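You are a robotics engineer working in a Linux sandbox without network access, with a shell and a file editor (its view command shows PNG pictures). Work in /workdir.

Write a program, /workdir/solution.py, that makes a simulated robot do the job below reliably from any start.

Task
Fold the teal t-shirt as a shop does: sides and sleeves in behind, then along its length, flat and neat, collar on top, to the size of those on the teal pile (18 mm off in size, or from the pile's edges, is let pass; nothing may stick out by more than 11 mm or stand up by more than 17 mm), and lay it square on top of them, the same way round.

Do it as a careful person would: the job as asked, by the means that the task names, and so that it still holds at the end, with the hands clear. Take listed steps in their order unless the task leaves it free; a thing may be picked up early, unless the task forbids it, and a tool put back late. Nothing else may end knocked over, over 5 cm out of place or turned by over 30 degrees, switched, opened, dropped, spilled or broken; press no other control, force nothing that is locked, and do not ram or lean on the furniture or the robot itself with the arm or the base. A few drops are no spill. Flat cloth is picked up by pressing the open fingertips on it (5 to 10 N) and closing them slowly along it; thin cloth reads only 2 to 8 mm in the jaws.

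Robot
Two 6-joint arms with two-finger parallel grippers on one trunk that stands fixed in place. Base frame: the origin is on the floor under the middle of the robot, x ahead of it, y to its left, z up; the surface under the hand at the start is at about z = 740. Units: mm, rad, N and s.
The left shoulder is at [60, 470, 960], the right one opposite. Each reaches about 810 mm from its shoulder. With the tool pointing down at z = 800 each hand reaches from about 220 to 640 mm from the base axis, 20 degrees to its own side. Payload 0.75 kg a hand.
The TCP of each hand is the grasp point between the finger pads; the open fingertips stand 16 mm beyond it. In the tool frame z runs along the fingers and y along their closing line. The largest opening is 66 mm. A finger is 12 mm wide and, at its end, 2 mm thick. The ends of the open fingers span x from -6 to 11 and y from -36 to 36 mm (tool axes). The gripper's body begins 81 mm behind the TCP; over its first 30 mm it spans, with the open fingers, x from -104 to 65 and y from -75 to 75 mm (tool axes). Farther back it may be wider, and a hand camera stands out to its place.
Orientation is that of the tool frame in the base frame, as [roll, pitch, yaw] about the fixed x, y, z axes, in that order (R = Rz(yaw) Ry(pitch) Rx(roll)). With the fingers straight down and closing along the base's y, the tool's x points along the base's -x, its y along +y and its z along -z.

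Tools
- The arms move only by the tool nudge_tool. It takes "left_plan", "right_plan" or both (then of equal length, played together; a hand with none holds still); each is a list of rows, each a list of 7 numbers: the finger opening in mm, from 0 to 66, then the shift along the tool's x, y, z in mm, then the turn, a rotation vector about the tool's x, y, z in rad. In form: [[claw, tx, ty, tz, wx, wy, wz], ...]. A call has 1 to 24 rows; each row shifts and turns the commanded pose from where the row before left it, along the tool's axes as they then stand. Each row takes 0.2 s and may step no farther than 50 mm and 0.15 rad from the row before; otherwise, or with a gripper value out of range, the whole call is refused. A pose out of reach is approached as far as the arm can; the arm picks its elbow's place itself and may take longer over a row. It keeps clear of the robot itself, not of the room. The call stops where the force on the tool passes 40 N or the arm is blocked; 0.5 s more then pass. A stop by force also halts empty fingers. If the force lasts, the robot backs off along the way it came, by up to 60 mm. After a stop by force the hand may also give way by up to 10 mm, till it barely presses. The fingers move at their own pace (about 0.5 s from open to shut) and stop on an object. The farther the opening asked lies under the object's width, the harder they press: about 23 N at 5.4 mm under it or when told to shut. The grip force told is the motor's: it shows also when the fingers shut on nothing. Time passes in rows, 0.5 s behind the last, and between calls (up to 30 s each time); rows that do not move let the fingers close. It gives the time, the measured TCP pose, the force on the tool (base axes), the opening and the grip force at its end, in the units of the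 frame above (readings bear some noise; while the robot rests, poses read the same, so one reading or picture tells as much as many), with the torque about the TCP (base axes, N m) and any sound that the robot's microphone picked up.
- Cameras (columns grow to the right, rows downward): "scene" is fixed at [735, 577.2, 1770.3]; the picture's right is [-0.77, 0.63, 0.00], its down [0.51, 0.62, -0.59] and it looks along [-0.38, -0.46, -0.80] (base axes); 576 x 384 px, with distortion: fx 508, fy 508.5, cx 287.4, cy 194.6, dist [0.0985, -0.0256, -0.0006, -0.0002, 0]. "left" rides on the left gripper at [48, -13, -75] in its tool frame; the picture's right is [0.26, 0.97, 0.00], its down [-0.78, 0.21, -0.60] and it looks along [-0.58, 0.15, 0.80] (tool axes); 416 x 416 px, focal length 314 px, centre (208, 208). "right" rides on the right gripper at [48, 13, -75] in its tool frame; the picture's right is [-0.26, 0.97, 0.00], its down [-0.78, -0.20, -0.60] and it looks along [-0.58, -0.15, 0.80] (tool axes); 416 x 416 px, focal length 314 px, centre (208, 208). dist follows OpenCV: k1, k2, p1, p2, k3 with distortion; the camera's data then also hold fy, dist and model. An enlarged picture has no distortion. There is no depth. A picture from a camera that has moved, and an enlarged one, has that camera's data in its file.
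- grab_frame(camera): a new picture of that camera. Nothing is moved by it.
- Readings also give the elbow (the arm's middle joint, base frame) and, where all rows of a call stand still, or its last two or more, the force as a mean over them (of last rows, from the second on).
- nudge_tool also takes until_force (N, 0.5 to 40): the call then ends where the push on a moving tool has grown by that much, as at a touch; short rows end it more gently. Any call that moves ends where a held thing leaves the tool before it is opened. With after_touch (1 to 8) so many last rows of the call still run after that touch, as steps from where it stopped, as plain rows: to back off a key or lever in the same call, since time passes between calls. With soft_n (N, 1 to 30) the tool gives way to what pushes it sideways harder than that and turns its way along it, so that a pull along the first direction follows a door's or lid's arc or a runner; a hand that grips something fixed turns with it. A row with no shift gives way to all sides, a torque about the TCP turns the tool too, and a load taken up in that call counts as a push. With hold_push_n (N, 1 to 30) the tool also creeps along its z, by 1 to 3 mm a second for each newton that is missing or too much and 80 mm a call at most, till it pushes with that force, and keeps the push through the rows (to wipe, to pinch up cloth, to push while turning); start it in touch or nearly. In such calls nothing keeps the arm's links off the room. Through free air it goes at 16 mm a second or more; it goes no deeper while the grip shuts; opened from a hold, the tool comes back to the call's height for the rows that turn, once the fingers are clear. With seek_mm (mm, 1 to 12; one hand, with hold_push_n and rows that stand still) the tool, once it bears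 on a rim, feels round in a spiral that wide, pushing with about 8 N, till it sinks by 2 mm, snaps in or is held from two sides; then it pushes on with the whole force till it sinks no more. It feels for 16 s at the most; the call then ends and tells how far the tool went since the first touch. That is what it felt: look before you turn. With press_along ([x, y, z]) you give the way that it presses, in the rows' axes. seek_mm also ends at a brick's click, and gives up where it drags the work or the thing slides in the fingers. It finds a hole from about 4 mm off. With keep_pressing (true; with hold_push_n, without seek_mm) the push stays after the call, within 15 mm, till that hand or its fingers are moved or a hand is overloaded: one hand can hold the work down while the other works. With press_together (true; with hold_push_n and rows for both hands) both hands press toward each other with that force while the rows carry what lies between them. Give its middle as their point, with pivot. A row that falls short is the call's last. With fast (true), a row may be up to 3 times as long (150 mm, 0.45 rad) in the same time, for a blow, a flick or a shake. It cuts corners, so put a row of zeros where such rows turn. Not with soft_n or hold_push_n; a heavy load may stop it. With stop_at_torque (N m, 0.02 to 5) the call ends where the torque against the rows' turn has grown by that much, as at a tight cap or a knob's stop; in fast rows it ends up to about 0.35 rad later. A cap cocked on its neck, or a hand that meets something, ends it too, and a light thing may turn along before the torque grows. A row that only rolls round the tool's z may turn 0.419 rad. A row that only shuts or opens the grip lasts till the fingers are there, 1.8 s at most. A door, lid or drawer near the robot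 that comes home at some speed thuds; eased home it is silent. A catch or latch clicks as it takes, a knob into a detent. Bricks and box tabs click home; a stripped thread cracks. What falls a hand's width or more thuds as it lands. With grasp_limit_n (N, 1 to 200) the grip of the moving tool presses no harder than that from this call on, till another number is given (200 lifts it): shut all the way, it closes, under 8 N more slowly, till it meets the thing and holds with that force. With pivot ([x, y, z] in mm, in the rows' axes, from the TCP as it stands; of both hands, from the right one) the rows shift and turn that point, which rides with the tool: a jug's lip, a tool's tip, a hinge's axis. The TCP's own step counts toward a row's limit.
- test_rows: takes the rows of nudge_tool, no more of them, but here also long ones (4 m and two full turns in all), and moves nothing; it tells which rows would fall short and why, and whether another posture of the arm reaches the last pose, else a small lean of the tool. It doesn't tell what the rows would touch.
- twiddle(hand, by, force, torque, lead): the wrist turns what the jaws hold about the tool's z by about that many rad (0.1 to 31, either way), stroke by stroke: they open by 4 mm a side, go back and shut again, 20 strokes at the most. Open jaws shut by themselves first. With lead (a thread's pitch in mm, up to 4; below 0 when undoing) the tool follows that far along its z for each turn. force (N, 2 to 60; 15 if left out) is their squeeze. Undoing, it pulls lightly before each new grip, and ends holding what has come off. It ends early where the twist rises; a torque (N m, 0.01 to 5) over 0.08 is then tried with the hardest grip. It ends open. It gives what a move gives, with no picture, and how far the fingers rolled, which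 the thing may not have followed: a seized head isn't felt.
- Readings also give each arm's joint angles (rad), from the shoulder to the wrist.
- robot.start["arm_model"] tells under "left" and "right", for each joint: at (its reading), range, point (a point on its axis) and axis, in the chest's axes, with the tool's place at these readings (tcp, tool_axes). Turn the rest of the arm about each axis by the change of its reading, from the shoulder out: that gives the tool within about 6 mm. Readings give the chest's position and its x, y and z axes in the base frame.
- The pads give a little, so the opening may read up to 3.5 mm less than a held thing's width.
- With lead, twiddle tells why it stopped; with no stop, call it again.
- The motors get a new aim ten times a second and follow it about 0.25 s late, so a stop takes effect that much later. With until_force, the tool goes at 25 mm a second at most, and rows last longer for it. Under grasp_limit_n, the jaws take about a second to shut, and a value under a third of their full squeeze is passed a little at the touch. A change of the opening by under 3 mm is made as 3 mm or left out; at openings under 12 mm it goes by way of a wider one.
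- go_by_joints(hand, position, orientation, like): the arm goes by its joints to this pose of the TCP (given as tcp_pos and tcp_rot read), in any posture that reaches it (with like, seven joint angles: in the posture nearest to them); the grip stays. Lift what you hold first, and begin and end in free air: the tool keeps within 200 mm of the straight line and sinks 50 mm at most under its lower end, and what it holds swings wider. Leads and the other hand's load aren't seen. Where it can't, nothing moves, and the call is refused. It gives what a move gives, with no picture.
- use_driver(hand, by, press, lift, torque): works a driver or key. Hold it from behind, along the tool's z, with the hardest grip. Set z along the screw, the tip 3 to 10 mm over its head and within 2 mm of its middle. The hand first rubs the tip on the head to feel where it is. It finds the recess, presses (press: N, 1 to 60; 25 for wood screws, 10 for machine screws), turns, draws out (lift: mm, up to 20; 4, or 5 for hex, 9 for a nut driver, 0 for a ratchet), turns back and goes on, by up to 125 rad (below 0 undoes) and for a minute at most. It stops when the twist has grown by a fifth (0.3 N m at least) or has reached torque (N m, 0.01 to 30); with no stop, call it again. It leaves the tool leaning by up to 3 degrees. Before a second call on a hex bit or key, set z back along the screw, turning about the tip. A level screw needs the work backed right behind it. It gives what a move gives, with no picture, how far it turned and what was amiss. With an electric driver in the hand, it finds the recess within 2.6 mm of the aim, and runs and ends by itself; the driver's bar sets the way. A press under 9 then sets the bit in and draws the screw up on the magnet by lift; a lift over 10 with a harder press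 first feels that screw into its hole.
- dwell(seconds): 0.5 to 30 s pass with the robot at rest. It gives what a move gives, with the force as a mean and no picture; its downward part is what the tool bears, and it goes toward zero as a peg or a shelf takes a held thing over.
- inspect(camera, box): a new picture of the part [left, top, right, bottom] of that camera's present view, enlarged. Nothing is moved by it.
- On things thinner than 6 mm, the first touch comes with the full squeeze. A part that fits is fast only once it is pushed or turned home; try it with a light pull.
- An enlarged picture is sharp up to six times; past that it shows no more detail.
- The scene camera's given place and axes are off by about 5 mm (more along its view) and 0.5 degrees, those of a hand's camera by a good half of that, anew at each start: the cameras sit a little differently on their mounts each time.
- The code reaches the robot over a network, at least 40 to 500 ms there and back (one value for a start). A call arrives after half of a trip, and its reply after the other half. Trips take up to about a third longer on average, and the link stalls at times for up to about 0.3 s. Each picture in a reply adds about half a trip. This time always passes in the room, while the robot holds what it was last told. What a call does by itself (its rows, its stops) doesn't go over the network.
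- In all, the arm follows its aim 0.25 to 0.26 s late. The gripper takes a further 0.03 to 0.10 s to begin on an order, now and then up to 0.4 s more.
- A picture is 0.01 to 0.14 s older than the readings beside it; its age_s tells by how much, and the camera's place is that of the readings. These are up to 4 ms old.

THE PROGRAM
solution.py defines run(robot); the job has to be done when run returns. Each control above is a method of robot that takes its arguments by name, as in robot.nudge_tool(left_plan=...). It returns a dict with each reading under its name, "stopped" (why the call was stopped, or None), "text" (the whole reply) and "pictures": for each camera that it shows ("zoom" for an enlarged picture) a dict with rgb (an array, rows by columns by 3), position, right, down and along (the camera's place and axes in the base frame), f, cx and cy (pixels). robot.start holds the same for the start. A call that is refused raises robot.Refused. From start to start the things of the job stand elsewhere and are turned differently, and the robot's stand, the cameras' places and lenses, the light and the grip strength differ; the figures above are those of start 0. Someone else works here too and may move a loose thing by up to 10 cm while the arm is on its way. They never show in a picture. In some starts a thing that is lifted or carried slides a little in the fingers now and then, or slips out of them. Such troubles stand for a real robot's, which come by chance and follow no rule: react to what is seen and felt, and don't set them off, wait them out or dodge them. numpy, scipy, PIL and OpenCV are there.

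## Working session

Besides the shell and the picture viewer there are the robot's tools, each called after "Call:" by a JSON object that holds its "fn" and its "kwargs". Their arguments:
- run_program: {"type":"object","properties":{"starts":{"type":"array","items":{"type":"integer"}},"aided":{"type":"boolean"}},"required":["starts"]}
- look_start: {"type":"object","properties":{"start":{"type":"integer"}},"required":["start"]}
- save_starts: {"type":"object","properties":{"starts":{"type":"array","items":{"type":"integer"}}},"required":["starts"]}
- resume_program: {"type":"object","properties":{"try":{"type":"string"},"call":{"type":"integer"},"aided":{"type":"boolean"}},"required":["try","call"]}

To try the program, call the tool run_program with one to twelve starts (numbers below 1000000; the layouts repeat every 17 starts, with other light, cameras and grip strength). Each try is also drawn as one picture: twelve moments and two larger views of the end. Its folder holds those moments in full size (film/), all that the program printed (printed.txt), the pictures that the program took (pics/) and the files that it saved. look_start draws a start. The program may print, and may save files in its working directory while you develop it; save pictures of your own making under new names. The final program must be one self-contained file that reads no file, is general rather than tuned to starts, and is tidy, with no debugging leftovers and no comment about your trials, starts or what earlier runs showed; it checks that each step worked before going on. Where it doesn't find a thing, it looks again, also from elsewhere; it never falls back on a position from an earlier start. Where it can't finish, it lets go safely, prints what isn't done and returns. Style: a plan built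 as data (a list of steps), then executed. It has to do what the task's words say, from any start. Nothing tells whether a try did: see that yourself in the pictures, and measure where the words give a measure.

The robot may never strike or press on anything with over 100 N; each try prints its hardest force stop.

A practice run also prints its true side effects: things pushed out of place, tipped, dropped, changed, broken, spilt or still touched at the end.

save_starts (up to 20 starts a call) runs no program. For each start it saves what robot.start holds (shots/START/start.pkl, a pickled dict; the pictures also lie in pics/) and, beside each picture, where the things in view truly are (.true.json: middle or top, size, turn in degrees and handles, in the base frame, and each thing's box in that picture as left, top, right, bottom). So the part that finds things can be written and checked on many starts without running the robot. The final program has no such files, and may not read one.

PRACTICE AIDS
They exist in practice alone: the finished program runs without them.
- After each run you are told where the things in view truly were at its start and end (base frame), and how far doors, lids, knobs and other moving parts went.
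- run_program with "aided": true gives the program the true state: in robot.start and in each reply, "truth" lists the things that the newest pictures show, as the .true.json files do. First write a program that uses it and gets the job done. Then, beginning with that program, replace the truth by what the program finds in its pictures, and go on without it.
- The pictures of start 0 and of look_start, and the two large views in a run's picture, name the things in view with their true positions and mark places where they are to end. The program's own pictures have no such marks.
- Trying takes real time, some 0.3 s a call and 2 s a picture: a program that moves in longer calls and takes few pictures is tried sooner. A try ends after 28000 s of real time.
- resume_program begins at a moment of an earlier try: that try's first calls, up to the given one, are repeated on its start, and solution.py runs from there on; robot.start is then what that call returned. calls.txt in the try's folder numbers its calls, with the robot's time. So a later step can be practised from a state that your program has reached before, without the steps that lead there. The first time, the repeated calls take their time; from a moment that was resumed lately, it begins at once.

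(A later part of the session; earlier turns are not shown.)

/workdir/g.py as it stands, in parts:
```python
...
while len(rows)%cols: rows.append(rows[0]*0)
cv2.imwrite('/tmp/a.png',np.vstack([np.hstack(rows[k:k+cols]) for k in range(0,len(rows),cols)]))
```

```bash
mkdir -p /workdir/sim; cd /workdir/sim; cat > cl.py <<'E'
"""surrogate cloth: mm, s, unit mass per vertex; table z=0; material coords (s from hem, y)"""
import os; os.environ['OMP_NUM_THREADS']=os.environ['OPENBLAS_NUM_THREADS']='1'
import numpy as np,cv2,scipy.sparse as sp
from scipy.spatial import Delaunay,cKDTree
from scipy.spatial.transform import Rotation as Rot
cv2.setNumThreads(1)
HALF=[(0,0),(0,175),(283,175),(280,226),(358,272),(412,215),(440,150),(479,55),(467,30),(465,0)]
POLY=np.array(HALF+[(s,-y) for s,y in HALF[-2:0:-1]],float); G=9810.; DT=1e-3; TH=3.5
def mesh(h):
    P=[a+(b-a)*k/n for a,b in zip(POLY,np.roll(POLY,-1,0)) for n in [max(1,round(np.linalg.norm(b-a)/h))] for k in range(n)]
    nb=len(P); c=POLY.astype('f4')
    for j in range(-20,21):
        for i in range(40):
            p=((i+.5*(j%2))*h,j*h*.866)
            if cv2.pointPolygonTest(c,p,True)>.5*h: P.append(p)
    P=np.array(P)
    for it in range(6):
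        T=Delaunay(P).simplices; T=T[[cv2.pointPolygonTest(c,tuple(P[t].mean(0)),True)>1 for t in T]]
        E=np.unique(np.sort(np.vstack([T[:,[0,1]],T[:,[1,2]],T[:,[2,0]]]),1),axis=0)
        if it<5:
            A=sp.coo_matrix((np.ones(len(E)),E.T),(len(P),)*2); A=(A+A.T).tocsr(); P[nb:]=((A@P)/np.array(A.sum(1)))[nb:]
    return P,T,E
def dot(a,b): return a[0]*b[0]+a[1]*b[1]+a[2]*b[2]
def cross(a,b): return np.array([a[1]*b[2]-a[2]*b[1],a[2]*b[0]-a[0]*b[2],a[0]*b[1]-a[1]*b[0]])
class Cloth:
    def __init__(s,h=20.,lb=12.,mu=.8,mc=.6,damp=3.,seed=0):
        P,T,E=mesh(h); s.P,s.T,s.E=P,T,E; n=s.n=len(P); s.h,s.mu,s.mc,s.damp=h,mu,mc,damp
        s.rest=np.linalg.norm(P[E[:,0]]-P[E[:,1]],axis=1); m=len(E)
        s.D=sp.csr_matrix((np.tile([1.,-1.],m),E.ravel(),np.arange(m+1)*2),(m,n)); s.DT=s.D.T.tocsr()
        opp={}
        for t in T:
            for k in range(3): opp.setdefault(tuple(sorted((t[k],t[(k+1)%3]))),[]).append(t[(k+2)%3])
        I,V=[],[]; cr=lambda a,b:abs(a[0]*b[1]-a[1]*b[0]); cot=lambda a,b:a@b/cr(a,b)
        for (a,b),o in opp.items():
            if len(o)==2:
                c,d=o; e=P[b]-P[a]; c1,c2,c3,c4=cot(e,P[c]-P[a]),cot(e,P[d]-P[a]),cot(-e,P[c]-P[b]),cot(-e,P[d]-P[b])
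                I+=[a,b,c,d]; V+=list(np.array([c3+c4,c1+c2,-c1-c3,-c2-c4])/np.sqrt((cr(e,P[c]-P[a])+cr(e,P[d]-P[a]))/2))
        K=sp.csr_matrix((V,I,np.arange(len(I)//4+1)*4),(len(I)//4,n)); s.Q=(K.T@K).tocsr()*(G*lb**3/(h*h*.866))*1.2
        s.far=np.linalg.norm(P[:,None]-P[T].mean(1)[None],axis=2)>1.25*h
        s.x=np.column_stack([P,np.full(n,TH/2)])+np.random.default_rng(seed).normal(0,.05,(n,3)); s.v=np.zeros((n,3)); s.t=0
        s.key=np.zeros(0,int); s.side=np.zeros(0); s.slip=np.zeros((3,0)); s.box=None; s.grips={}; s.pull=0; s.frames=[]
    def contacts(s):
        x,T=s.x,s.T; X=x.T; pr=cKDTree(x).sparse_distance_matrix(cKDTree(x[T].mean(1)),s.h*.62+5,output_type='ndarray'); i,t=pr['i'],pr['j']
        k=s.far[i,t]; i,t=i[k],t[k]; A=X[:,T[:,0]]; e1=X[:,T[:,1]]-A; e2=X[:,T[:,2]]-A; N=cross(e1,e2); a2=dot(N,N); g1=cross(e2,N)/a2; g2=cross(N,e1)/a2; N/=np.sqrt(a2)
        r=X[:,i]-A[:,t]; b1,b2,d=dot(r,g1[:,t]),dot(r,g2[:,t]),dot(r,N[:,t]); B=np.array([1-b1-b2,b1,b2]); lo=B.min(0)
        k=(lo>-.2)&(np.abs(d)<TH+5); key=i[k]*len(T)+t[k]; o=np.argsort(key); k=np.flatnonzero(k)[o]; key=key[o]; i,t,B,d,lo=i[k],t[k],B[:,k],d[k],lo[k]
        side=np.sign(d); slip=np.zeros((3,len(i)))
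        if len(s.key):
            j=np.minimum(np.searchsorted(s.key,key),len(s.key)-1); old=s.key[j]==key; keep=old&(np.abs(d)<2.5)&(lo>0); side[keep]=s.side[j[keep]]; slip[:,old]=s.slip[:,j[old]]
        s.key,s.side,s.slip=key,side,slip; s.N=N[:,t]*side; s.w=np.clip(1+lo*5,0,1)
        s.C=sp.csr_matrix((np.vstack([np.ones(len(i)),-B]).T.ravel(),np.column_stack([i,T[t]]).ravel(),np.arange(len(i)+1)*4),(len(i),s.n)); s.CT=s.C.T
    def step(s,held,at):
        x,v=s.x,s.v; y=x+v*.0004; d=s.D@y; l=np.sqrt(np.einsum('ij,ij->i',d,d)); e=l-s.rest
        f=s.DT@(d*(np.where(e>0,-2.2e5*e,-5e4*e)/l)[:,None])-s.Q@(x+v*.01); f[:,2]-=G
        if len(s.key):
            r=(s.C@x).T; u=(s.C@v).T; un=dot(u,s.N); pen=TH-dot(r,s.N); fn=np.maximum(np.minimum(pen,2.5)*4e4-un*40,0)*(pen>0)*s.w
            u=u-un*s.N; s.slip+=u*DT; ft=s.slip*3e4+u*30; k=np.minimum(1,s.mc*fn/(np.sqrt(dot(ft,ft))+1e-6)); s.slip*=k
            f+=s.CT@np.ascontiguousarray((s.N*fn-ft*k).T)
        v=v*(1-s.damp*DT)+f*DT; y=x+v*DT
        pen=np.maximum(TH/2-y[:,2],0); mv=v[:,:2]*DT; y[:,2]+=pen; y[:,:2]-=mv*np.minimum(1,s.mu*pen/(np.hypot(mv[:,0],mv[:,1])+1e-9))[:,None]
        if s.box is not None:
            c,hf,rr=s.box; q=y-c; o=np.sign(q)*np.maximum(np.abs(q)-(hf-rr),0); dd=np.linalg.norm(o,axis=1)+1e-9; k=np.flatnonzero(dd<rr+TH/2)
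            N=o[k]/dd[k,None]; pen=(rr+TH/2-dd[k])[:,None]; mv=(y-x)[k]; mv-=N*(mv*N).sum(1)[:,None]; cor=N*pen-mv*np.minimum(1,s.mu*pen/(np.linalg.norm(mv,axis=1)[:,None]+1e-9)); y[k]+=cor; s.pull=-cor.sum(0)/DT**2/G/s.n
        if len(held): y[held]=at
        s.v=(y-x)/DT; s.x=y; s.t+=1
    def grab(s,name,p,R,w=34.,layers=1):
        """p fingertip point, R hand frame (column 1 = closing line)"""
        cl=R[:,1]*[1,1,0]; cl/=np.linalg.norm(cl); rd=np.cross(cl,[0,0,1.]); q=s.x-[*p[:2],0]; a,b=q@cl,q@rd
        cand=list(np.flatnonzero(np.hypot(a,b)<s.h*.9)); idx=[]; loc=[]
        for _ in range(layers):
            if not cand: break
            k=max(cand,key=lambda k:s.x[k,2]); same=np.linalg.norm(s.P-s.P[k],axis=1)<s.h*1.9; cand=[c for c in cand if not same[c]]
            dd=np.where(same,np.hypot(a/(w/2),b/11),9); idx+=[j for j in np.argsort(dd)[:4 if w>40 else 3]]
        idx=np.array(idx); z=s.x[idx,2]; base=max(z.min()-8,TH/2); to=np.array([*p[:2],0])+np.outer(np.clip(a[idx],-3,3),cl)+np.outer(b[idx],rd); to[:,2]=base+np.maximum(w/2-np.abs(a[idx]),0)*.8+(z-z.min())*.3
        p=np.array([*p[:2],base]); s.grips[name]=dict(idx=idx,loc=(s.x[idx]-p)@R,to=(to-p)@R,p=p,R=R)
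    def place(s,name,uv,p,R):
        idx=np.argsort(np.linalg.norm(s.P-uv,axis=1))[:3]; c=s.x[idx].mean(0); s.grips[name]=dict(idx=idx,loc=(s.x[idx]-c)@R,p=c,R=R)
    def go(s,sec,**to):
        """to[name]=(p,R) or p"""
        n=max(1,int(sec/DT/10)); gs=list(s.grips.items()); held=np.concatenate([g['idx'] for _,g in gs]) if gs else []
        ends={k:(g['p'],g['R'],g['loc'],*((to[k] if isinstance(to[k],tuple) else (to[k],g['R'])) if k in to else (g['p'],g['R'])),g.pop('to',g['loc'])) for k,g in gs}
        def where(f):
            out=[]
            for k,g in gs:
                p0,R0,l0,p1,R1,l1=ends[k]; g['p']=p0+(np.array(p1,float)-p0)*f; g['R']=Rot.from_rotvec(Rot.from_matrix(R1@R0.T).as_rotvec()*f).as_matrix()@R0; g['loc']=l0+(l1-l0)*f
                out.append(g['p']+g['loc']@g['R'].T)
            return np.vstack(out) if out else np.zeros((0,3))
        a=where(0)
        for i in range(n):
            b=where((i+1)/n); s.contacts()
            for j in range(10): s.step(held,a+(b-a)*(j+1)/10)
            a=b
    def path(s,ways,speed=190.):
        for to in ways:
            d=max(np.linalg.norm(np.array(q[0] if isinstance(q,tuple) else q)-s.grips[k]['p']) for k,q in to.items())
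            r=max([Rot.from_matrix(q[1]@s.grips[k]['R'].T).magnitude() for k,q in to.items() if isinstance(q,tuple)]+[0])
            s.go(max(d/speed,r/(speed/100),.1),**to)
    def drop(s,*names,sec=.5):
        for k in names or list(s.grips): s.grips.pop(k)
        s.go(sec)
    def pt(s,uv): return s.x[np.argmin(np.linalg.norm(s.P-uv,axis=1))].round()
    def snap(s,text='',el=90,az=0,c=None,size=260,scale=.48):
        x=s.x-(np.array([*((s.x[:,:2].min(0)+s.x[:,:2].max(0))/2),0]) if c is None else c); e,a=np.radians([el,az])
        eye=np.array([-np.cos(e)*np.cos(a),-np.cos(e)*np.sin(a),np.sin(e)]); rt=np.array([np.sin(a),-np.cos(a),0]); up=np.cross(eye,rt)
        if el<80: x=x-[0,0,s.x[:,2].max()/2]
        uv=np.column_stack([x@rt,-x@up])*scale*2+size; im=np.full((size*2,size*2,3),(50,75,110),'u1'); T=s.T; N=np.cross(x[T[:,1]]-x[T[:,0]],x[T[:,2]]-x[T[:,0]]); N/=np.linalg.norm(N,axis=1)[:,None]
        li=eye*.8+rt*.4+up*.45; sl=np.abs(s.P[T].mean(1)[:,1]); dep=x@eye; zb=np.full(im.shape[:2],-1e9)
        for k,t in enumerate(T):
            p=uv[t]; lo=np.clip(p.min(0).astype(int),0,size*2); hi=np.clip(p.max(0).astype(int)+1,0,size*2); M=np.vstack([p.T,np.ones(3)])
            if abs(np.linalg.det(M))<1e-3: continue
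            Y,X=np.mgrid[lo[1]:hi[1],lo[0]:hi[0]]; b=np.stack([X,Y,X*0+1],-1)@np.linalg.inv(M).T; z=b@dep[t]; ok=(b.min(-1)>-.01)&(z>zb[Y,X]); zb[Y[ok],X[ok]]=z[ok]
            col=np.array([130,190,70] if N[k]@eye>0 else [200,150,90])+(np.array([0,0,90]) if sl[k]>175 else 0); im[Y[ok],X[ok]]=np.clip(col*(.35+.75*abs(N[k]@li)),0,255)
        im[(np.abs(cv2.Laplacian(np.maximum(zb,-999),-1))>2.5)]//=2
        for g in s.grips.values(): q=g['p']-(s.x[0]-x[0]); cv2.circle(im,(int(q@rt*scale*2+size),int(-q@up*scale*2+size)),6,(0,0,255),-1)
        im=cv2.resize(im,(size,size),interpolation=cv2.INTER_AREA); lo,hi=s.x.min(0),s.x.max(0)
        cv2.putText(im,text,(2,11),0,.4,(0,255,255)); cv2.putText(im,f'x{lo[0]:.0f}..{hi[0]:.0f} y{lo[1]:.0f}..{hi[1]:.0f} z{hi[2]:.0f}',(2,size-4),0,.38,(255,255,255)); s.frames.append(im)
def frame(yaw=0.,lean=(0.,0.)): return Rot.from_rotvec([lean[1],-lean[0],0]).as_matrix()@Rot.from_rotvec([0,0,yaw]).as_matrix()
def sheet(rows,name='/tmp/a.png'):
    rows=[np.hstack(r) for r in rows]; W=max(r.shape[1] for r in rows); cv2.imwrite(name,np.vstack([np.pad(r,((0,0),(0,W-r.shape[1]),(0,0))) for r in rows]))
def pmap(f,args):
    from multiprocessing import Pool
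    with Pool(2) as p: return p.map(f,args,1)
S={'L':1,'R':-1}
E
cat > t1.py <<'E'
from cl import *
import time,sys
def job(k):
    lb,flip=k; c=Cloth(lb=lb); c.x[:,0]+=280; t0=time.time()
    for h,s in S.items(): c.grab(h,[297,s*160],frame(s*1.57),32)
    c.go(.3); w=161
    both=lambda x,z,yaw=1.57:{h:(np.array([x,s*w,z]),frame(s*yaw)) for h,s in S.items()}
    if not flip:
        c.path([both(340,170),both(480,380),both(620,485),both(725,475)]); c.go(.4); c.snap(f'lb{lb} hang',25,60)
        c.path([both(665,425),both(570,360),both(470,280),both(370,175),both(295,80),both(254,5)]); c.drop(); c.snap('m5')
    else:
        c.path([both(340,170),both(400,380),both(330,490),both(205,485,1.)]); c.go(.4); c.snap(f'lb{lb} hang',25,60)
        c.path([both(260,430,.7),both(355,360,.3),both(455,280,0),both(555,175,0),both(630,80,0),both(667,15,0)]); c.snap('flip')
    print(c.n,c.t/1000,time.time()-t0); return c.frames
r=pmap(job,[(12,0),(12,1),(17,0),(17,1)]); sheet([r[0]+r[1],r[2]+r[3]])
E
python3 t1.py
```

```text
554 8.41 2.819901466369629
554 7.55 2.3361945152282715
```

View /tmp/a.png

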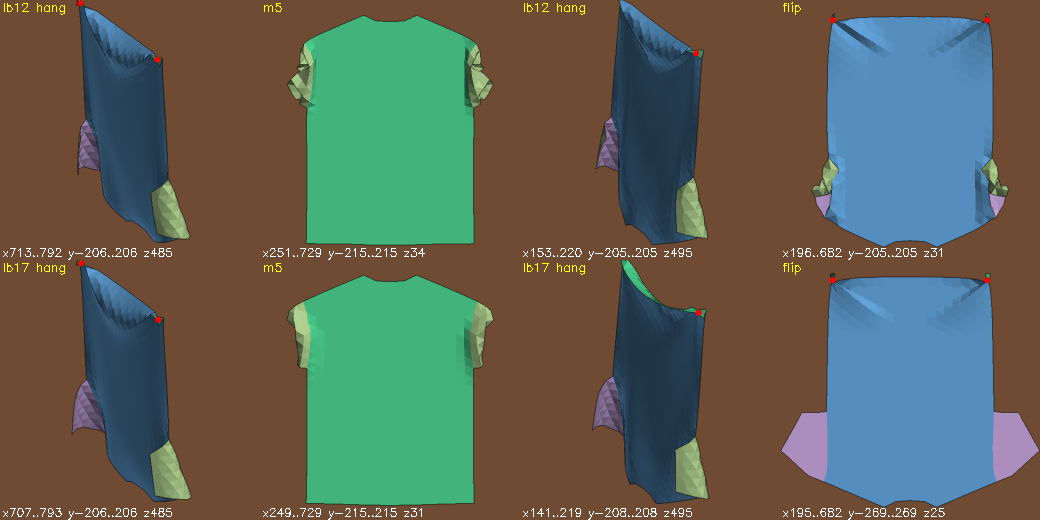

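```bash
cd /workdir/sim; cat > lib.py <<'E'
from cl import *
A=np.array
def bend(t,at,r,top):
    """t along the sheet; returns (position, height) of a fold with its nose at 'at'"""
    e=t-(at-r); a=np.clip(e/r,0,np.pi); rest=np.maximum(e-np.pi*r,0)
    return np.where(e<0,t,at-r+r*np.sin(a)-rest),np.where(e<0,0,r*(1-np.cos(a))+(top-2*r)*np.clip(rest/30,0,1))
def flat(down=True,**k):
    c=Cloth(**k)
    if down: c.x[:,0]=684-c.P[:,0]
    else: c.x[:,0]+=225
    return c
def strip(down=True,half=104,**k):
    c=flat(down,**k); y=c.P[:,1]; r=8.
    for s,top in ((1,8),(-1,14)):
        m=y*s>0; p,z=bend(y[m]*s,half,r,top); c.x[m,1]=p*s; c.x[m,2]=TH/2+z
    if not down: c.x[:,2]=16+TH-c.x[:,2]
    c.go(.6); return c
def stats(c,name=''):
    x=c.x; lo,hi=x.min(0),x.max(0); a,b=np.percentile(x[:,:2],[4,96],axis=0)
    return f'{name} L{hi[0]-lo[0]:.0f} W{hi[1]-lo[1]:.0f} z{hi[2]:.0f}'
E
cat > t2.py <<'E'
from lib import *
def job(k):
    lb,=k; out=[]
    c=strip(False,lb=lb); c.snap(f'lb{lb} strip')
    for h,s in S.items(): c.grab(h,[225+427,s*88],frame(),34)
    c.go(.3); b=lambda x,z:{h:A([x,s*89,z]) for h,s in S.items()}
    c.path([b(640,60),b(620,200),b(560,450)]); c.go(.5); c.snap('shoulder',30,20); out+=c.frames
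    for w,layers,ins in ((34,1,78),(56,2,76)):
        c=strip(False,lb=lb)
        for h,s in S.items(): c.grab(h,[225+239,s*ins],frame(1.57),w,layers)
        c.go(.3); b=lambda x,z:{h:A([x,s*(ins+1),z]) for h,s in S.items()}
        c.path([b(490,60),b(570,170),b(615,262)]); c.go(2.); c.snap(f'k1 {layers}',20,60)
        c.path([b(575,205),b(510,140),b(440,72),b(395,36),b(360,20)],150); c.drop(); c.snap('laid',scale=.7); out+=c.frames
    return out
sheet(pmap(job,[(13,),(15,),(17,)]))
E
time python3 t2.py
```

```text
real	0m15.508s
user	0m23.297s
sys	0m0.174s
```

View /tmp/a.png

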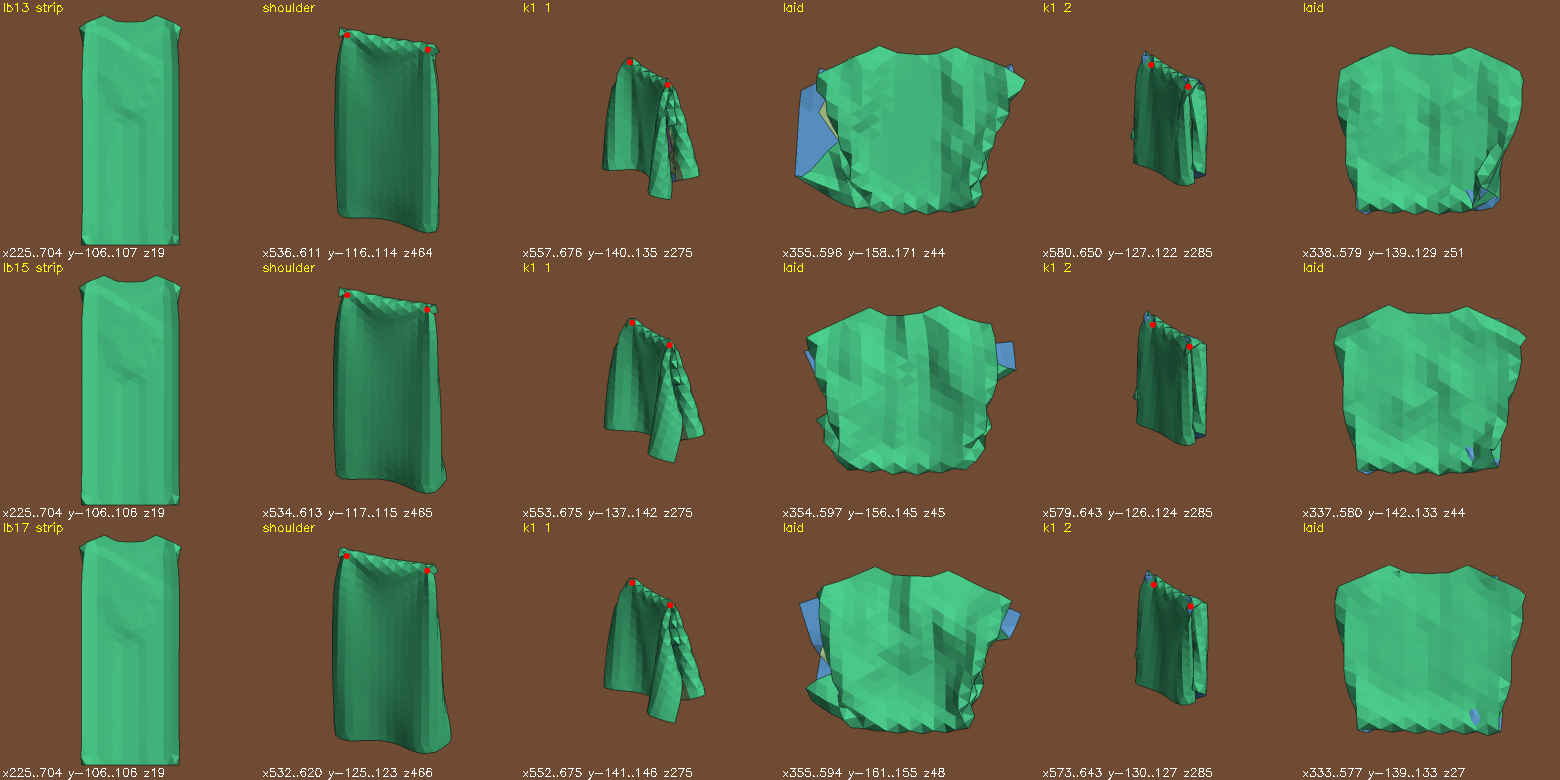

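```bash
cd /workdir/sim; cat >> lib.py <<'E'
def flip(c,below=62,y=82,w=36,layers=1,high=70,roll=np.pi,lean=.85,chest=243,speed=170,snap=False,x0=205,low=22,gone=.45,l2=1.):
    xs=x0+below; R=lambda s,f:frame(s*(-1.57+roll*min(f/gone,1)),(-.2+.65*f,-s*(lean+(l2-lean)*f)))
    for h,s in S.items(): c.grab(h,[xs,s*y],R(s,0),w,layers)
    c.go(.3); D=2*(chest-below)-28; ways=[]
    for f,z in ((.03,.45),(.12,.8),(.25,.97),(.45,1),(.65,.95),(.85,.65),(1,0)):
        ways.append({h:(A([xs+D*f,s*y,low+(high-low)*z]),R(s,f)) for h,s in S.items()})
    c.path(ways[:4],speed)
    if snap: c.snap('mid',30,130,scale=.6)
    c.path(ways[4:],speed); c.go(.2); c.drop()
E
cat > t3.py <<'E'
from lib import *
def job(k):
    c=strip(lb=16); flip(c,snap=True,**k); c.snap(' '.join(f'{a[0]}{b}' for a,b in k.items()),scale=.8); return c.frames
r=pmap(job,[dict(high=h,y=y,below=b,layers=l) for y,b,l in ((82,62,1),(55,70,1),(70,68,2)) for h in (60,110,170)]); sheet([r[i]+r[i+1]+r[i+2] for i in (0,3,6)])
E
time python3 t3.py
```

```text
real	0m12.427s
user	0m22.194s
sys	0m0.182s
```

View /tmp/a.png

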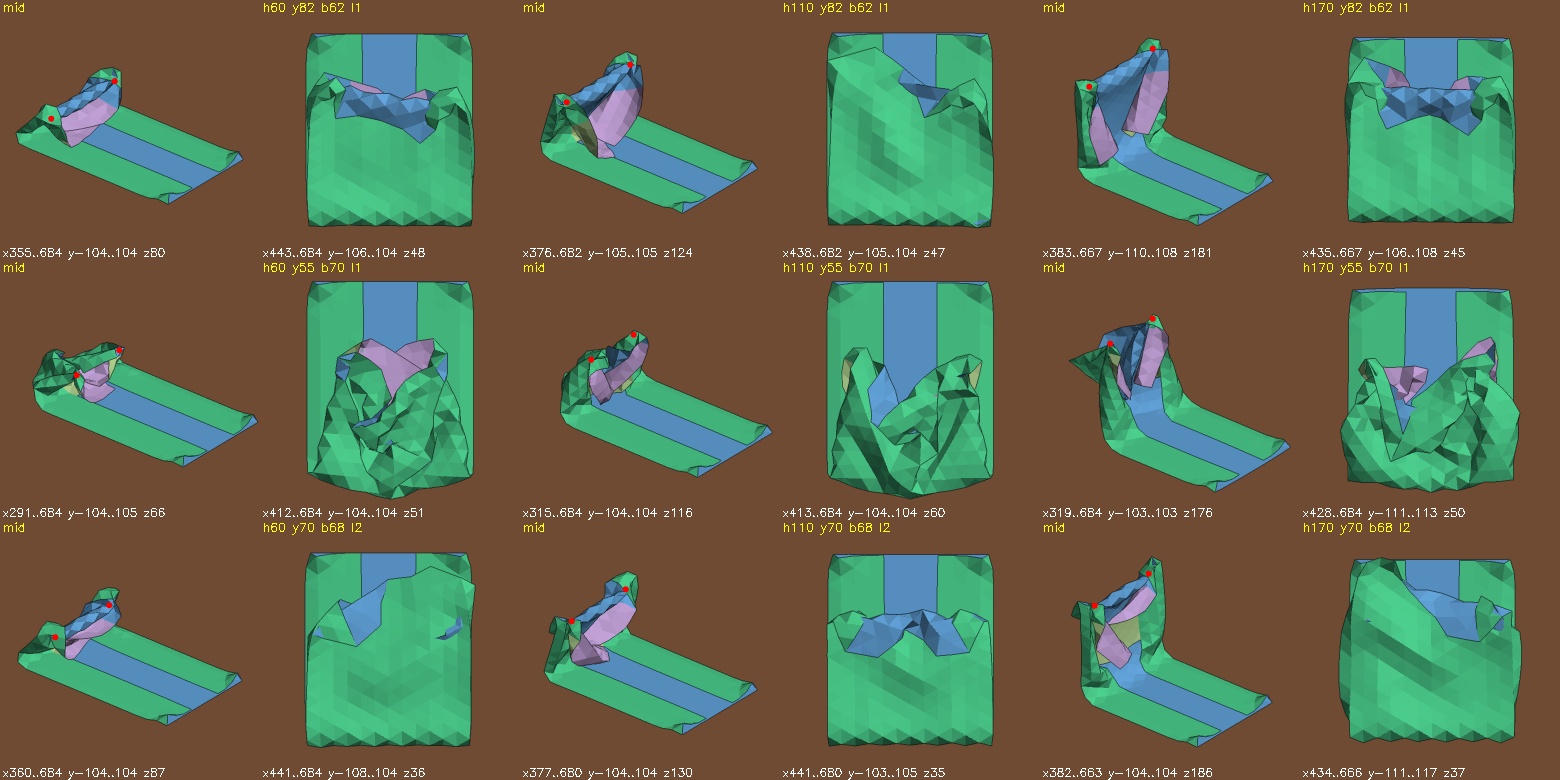

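```bash
cd /workdir/sim; cat > t3.py <<'E'
from lib import *
def job(k):
    c=strip(lb=16); flip(c,snap=True,**k); c.snap(' '.join(f'{a[0]}{b}' for a,b in k.items()),scale=.8); return c.frames
r=pmap(job,[dict(high=h,y=y,below=b,layers=l,w=30) for y,b,l in ((52,18,1),(75,24,1),(88,42,2),(92,48,1)) for h in (55,100,160)]); sheet([r[i]+r[i+1]+r[i+2] for i in (0,3,6,9)])
E
time python3 t3.py
```

```text
real	0m17.072s
user	0m32.503s
sys	0m0.219s
```

View /tmp/a.png

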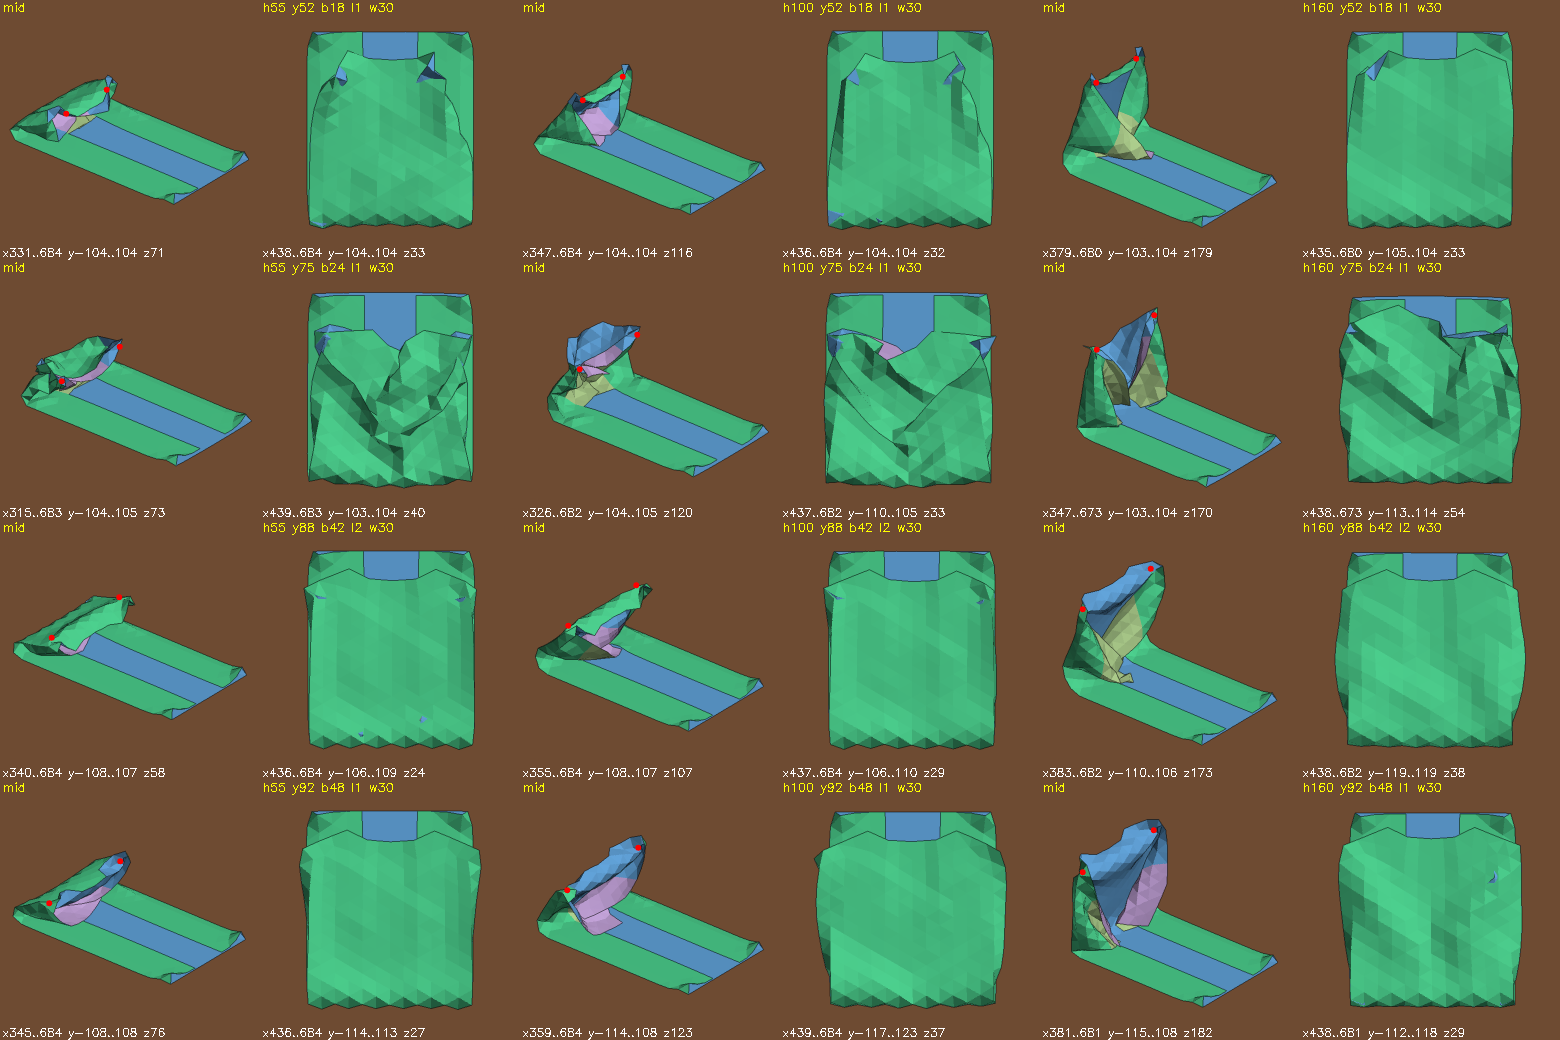

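```bash
cd /workdir/sim; cat > t4.py <<'E'
from lib import *
def job(k):
    kind,y,l=k
    if kind=='U':
        c=strip(False,lb=16)
        for h,s in S.items(): c.grab(h,[225+(461 if y<60 else 437),s*y],frame(1.57),30,l)
        c.go(.3); b=lambda x,z:{h:A([x,s*y,z]) for h,s in S.items()}
        c.path([b(670,60),b(650,250),b(640,480)]); c.go(2); c.snap(f'{k}',20,140)
        c.path([b(620,440),b(520,340),b(420,240),b(400,215),b(450,200),b(540,140),b(600,70),b(622,22)]); c.drop(); c.snap(scale=.7)
    elif kind=='k1':
        c=strip(False,lb=16)
        for h,s in S.items(): c.grab(h,[225+239,s*y],frame(1.57),50,l)
        c.go(.3); b=lambda x,z:{h:A([x,s*y,z]) for h,s in S.items()}
        c.path([b(490,60),b(570,170),b(615,262)]); c.go(2.); c.snap(f'{k}',20,60)
        c.path([b(575,205),b(510,140),b(440,72),b(395,36),b(360,20)],150); c.drop(); c.snap('laid',scale=.7)
    else:
        c=strip(lb=16); flip(c,high=150,y=52,below=18,w=30,chest=252); x0=c.x[:,0].min(); c.box=(A([x0-20-122,0,0]),A([122,107,41]),8)
        for h,s in S.items(): c.grab(h,[x0+20,s*80],frame(1.57),44,l)
        c.go(.3); b=lambda x,z:{h:A([x0+x,s*81,z]) for h,s in S.items()}
        c.path([b(10,y*.7),b(-30,y),b(-120,y)],150); c.snap(f'{k} {c.pull.round(1)}',20,80,scale=.7); c.path([b(-210,y),b(-245,62)],150); c.drop(); c.snap(f'{x0-264:.0f}',scale=.7)
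    return c.frames
r=pmap(job,[('U',52,1),('U',88,2),('U',70,1),('k1',50,1),('k1',50,2),('k1',35,1),('drag',70,1),('drag',100,1),('drag',140,1)]); sheet([r[i]+r[i+1]+r[i+2] for i in (0,3,6)])
E
time python3 t4.py
```

```text
real	0m19.576s
user	0m34.903s
sys	0m0.179s
```

View /tmp/a.png

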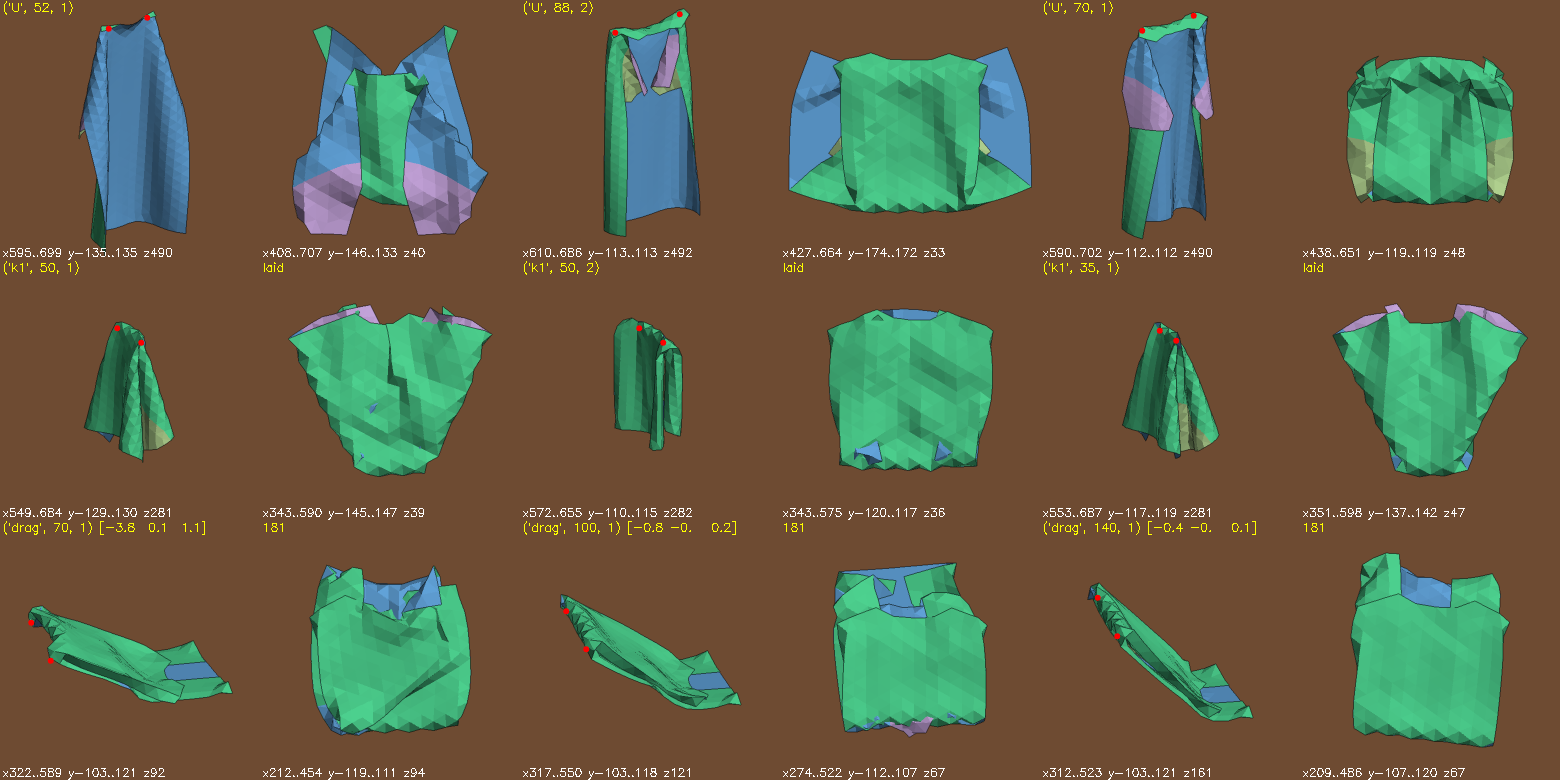

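```bash
cd /workdir/sim; cat >> lib.py <<'E'
def over(c,src,dst,high,w=32,roll=np.pi,lean=.75,low=14,speed=190,layers=1,gone=.6,prof=((.05,.45),(.2,.85),(.45,1),(.7,.85),(.9,.45),(1,0)),close=0.,order=None):
    """src,dst: {hand:(x,y)}; flips about x by rolling the tool, which points along +x"""
    R=lambda s,f:frame(close-s*roll*(min(f/gone,1)-.5)+(s*np.pi/2 if roll else 0)*0,(lean,0))
    R=lambda s,f:frame(close-s*roll*min(f/gone,1),(lean,0))
    for h in src: c.grab(h,src[h],R(S[h],0),w,layers)
    c.go(.3)
    for hs in order or [list(src)]:
        c.path([{h:(A([*(A(src[h])+(A(dst[h])-A(src[h]))*f),low+(high-low)*z]),R(S[h],f)) for h in hs} for f,z in prof],speed); c.go(.2); c.drop(*hs,sec=.4)
def edges(c):
    x=c.x; out=[]
    for s in (1,-1): out.append([round(float((x[np.abs(x[:,0]-X)<14,1]*s).max())) for X in (665,570,470,370,265)])
    return out
E
cat > t5.py <<'E'
from lib import *
def job(k):
    first,ret,hi,roll=k; c=flat(lb=16)
    hem=lambda r:over(c,{h:(667,s*160) for h,s in S.items()},{h:(667-r,s*60) for h,s in S.items()},55,roll=roll)
    slv=lambda r:over(c,{h:(684-350,s*250) for h,s in S.items()},{h:(684-350+r,-s*28) for h,s in S.items()},hi,roll=roll,order=['L','R'])
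    if first=='hem': hem(ret); c.snap(str(k)); slv(0)
    else: slv(ret); c.snap(str(k)); hem(0)
    c.snap(); print(k,edges(c)); return c.frames
r=pmap(job,[('hem',0,110,np.pi),('hem',20,110,np.pi),('hem',0,70,0),('slv',0,110,np.pi),('slv',25,110,np.pi),('slv',0,140,0)]); sheet([r[i]+r[i+1]+r[i+2] for i in (0,3)])
E
time python3 t5.py
```

```text
('hem', 20, 110, 3.141592653589793) [[123, 115, 103, 104, 102], [117, 108, 103, 104, 101]]
('hem', 0, 110, 3.141592653589793) [[127, 120, 103, 103, 101], [117, 116, 102, 103, 102]]
('hem', 0, 70, 0) [[124, 122, 103, 103, 101], [126, 118, 108, 103, 101]]multiprocessing.pool.RemoteTraceback: 
"""
Traceback (most recent call last):
  File "/workdir/sim/t5.py", line 7, in job
    else: slv(ret); c.snap(str(k)); hem(0)
                                    ~~~^^^
  File "/workdir/sim/t5.py", line 4, in <lambda>
    hem=lambda r:over(c,{h:(667,s*160) for h,s in S.items()},{h:(667-r,s*60) for h,s in S.items()},55,roll=roll)
                 ~~~~^^^^^^^^^^^^^^^^^^^^^^^^^^^^^^^^^^^^^^^^^^^^^^^^^^^^^^^^^^^^^^^^^^^^^^^^^^^^^^^^^^^^^^^^^^^
  File "/workdir/sim/lib.py", line 34, in over
    for h in src: c.grab(h,src[h],R(S[h],0),w,layers)
                  ~~~~~~^^^^^^^^^^^^^^^^^^^^^^^^^^^^^
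  File "/workdir/sim/cl.py", line 74, in grab
    idx=np.array(idx); z=s.x[idx,2]; base=max(z.min()-8,TH/2); to=np.array([*p[:2],0])+np.outer(np.clip(a[idx],-3,3),cl)+np.outer(b[idx],rd); to[:,2]=base+np.maximum(w/2-np.abs(a[idx]),0)*.8+(z-z.min())*.3
                         ~~~^^^^^^^
IndexError: arrays used as indices must be of integer (or boolean) type
"""

The above exception was the direct cause of the following exception:

Traceback (most recent call last):
  File "/workdir/sim/t5.py", line 9, in <module>
    r=pmap(job,[('hem',0,110,np.pi),('hem',20,110,np.pi),('hem',0,70,0),('slv',0,110,np.pi),('slv',25,110,np.pi),('slv',0,140,0)]); sheet([r[i]+r[i+1]+r[i+2] for i in (0,3)])
  File "/workdir/sim/cl.py", line 122, in pmap
    with Pool(2) as p: return p.map(f,args,1)
                              ~~~~~^^^^^^^^^^
IndexError: arrays used as indices must be of integer (or boolean) type

real	0m9.793s
user	0m17.985s
sys	0m0.239s
```

View /tmp/a.png

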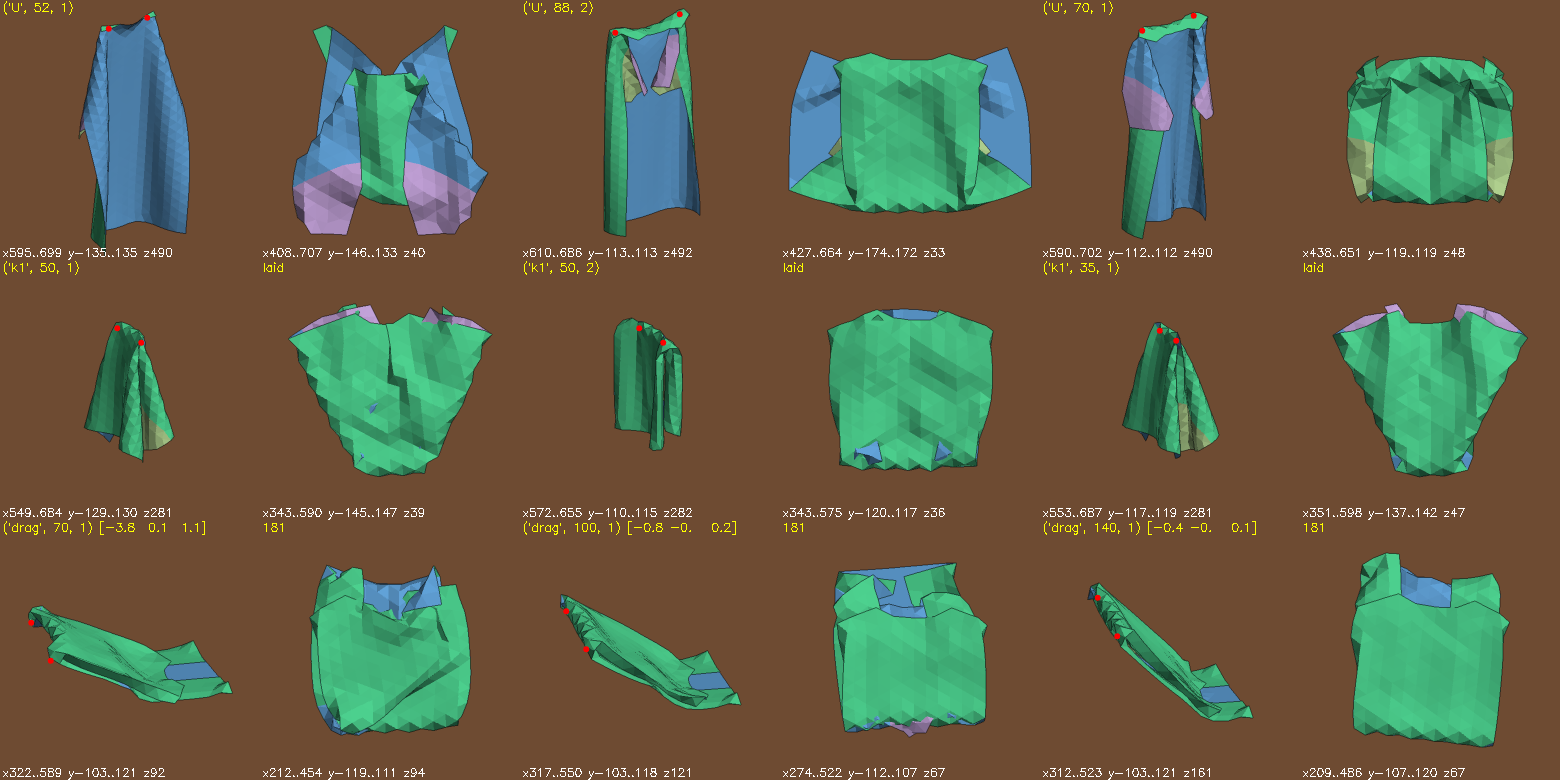

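```bash
cd /workdir/sim; cat > t5.py <<'E'
from lib import *
def job(k):
    first,ret,hi,roll,lb=k; c=flat(lb=lb)
    hem=lambda r,roll:over(c,{h:c.pt((17,s*160))[:2] for h,s in S.items()},{h:(667-r,s*60) for h,s in S.items()},55,roll=roll)
    slv=lambda r:over(c,{h:c.pt((350,s*250))[:2] for h,s in S.items()},{h:(684-350+r,-s*28) for h,s in S.items()},hi,roll=roll,order=['L','R'])
    if first=='hem': hem(ret,roll); c.snap(str(k)); slv(0)
    else: slv(ret); c.snap(str(k)); hem(0,0)
    c.snap(); print(k,edges(c)); return c.frames
r=pmap(job,[('hem',0,110,3.1,16),('hem',0,70,0,16),('hem',0,110,3.1,12),('slv',0,110,3.1,16),('slv',-20,110,3.1,16),('slv',0,140,0,16),('slv',0,110,3.1,12),('slv',-20,70,3.1,12),('slv',0,140,0,12)]); sheet([r[i]+r[i+1]+r[i+2] for i in (0,3,6)])
E
time python3 t5.py
```

```text
('hem', 0, 110, 3.1, 16) [[79, 87, 89, 102, 101], [81, 86, 88, 102, 104]]
('slv', 0, 110, 3.1, 16) [[103, 104, 103, 103, 101], [102, 104, 104, 105, 101]]
('slv', 0, 140, 0, 16) [[102, 103, 102, 101, 100], [103, 104, 104, 105, 104]]
('slv', -20, 70, 3.1, 12) [[77, 99, 102, 102, 100], [100, 104, 104, 105, 104]]
('hem', 0, 70, 0, 16) [[126, 103, 103, 101, 100], [126, 103, 103, 102, 103]]
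('hem', 0, 110, 3.1, 12) [[82, 90, 86, 103, 100], [82, 89, 84, 103, 103]]
('slv', -20, 110, 3.1, 16) [[103, 103, 102, 102, 101], [102, 104, 104, 105, 104]]
('slv', 0, 110, 3.1, 12) [[101, 104, 103, 103, 100], [84, 102, 104, 105, 102]]
('slv', 0, 140, 0, 12) [[104, 103, 103, 102, 98], [102, 103, 104, 105, 104]]
real	0m15.677s
user	0m27.494s
sys	0m0.199s
```

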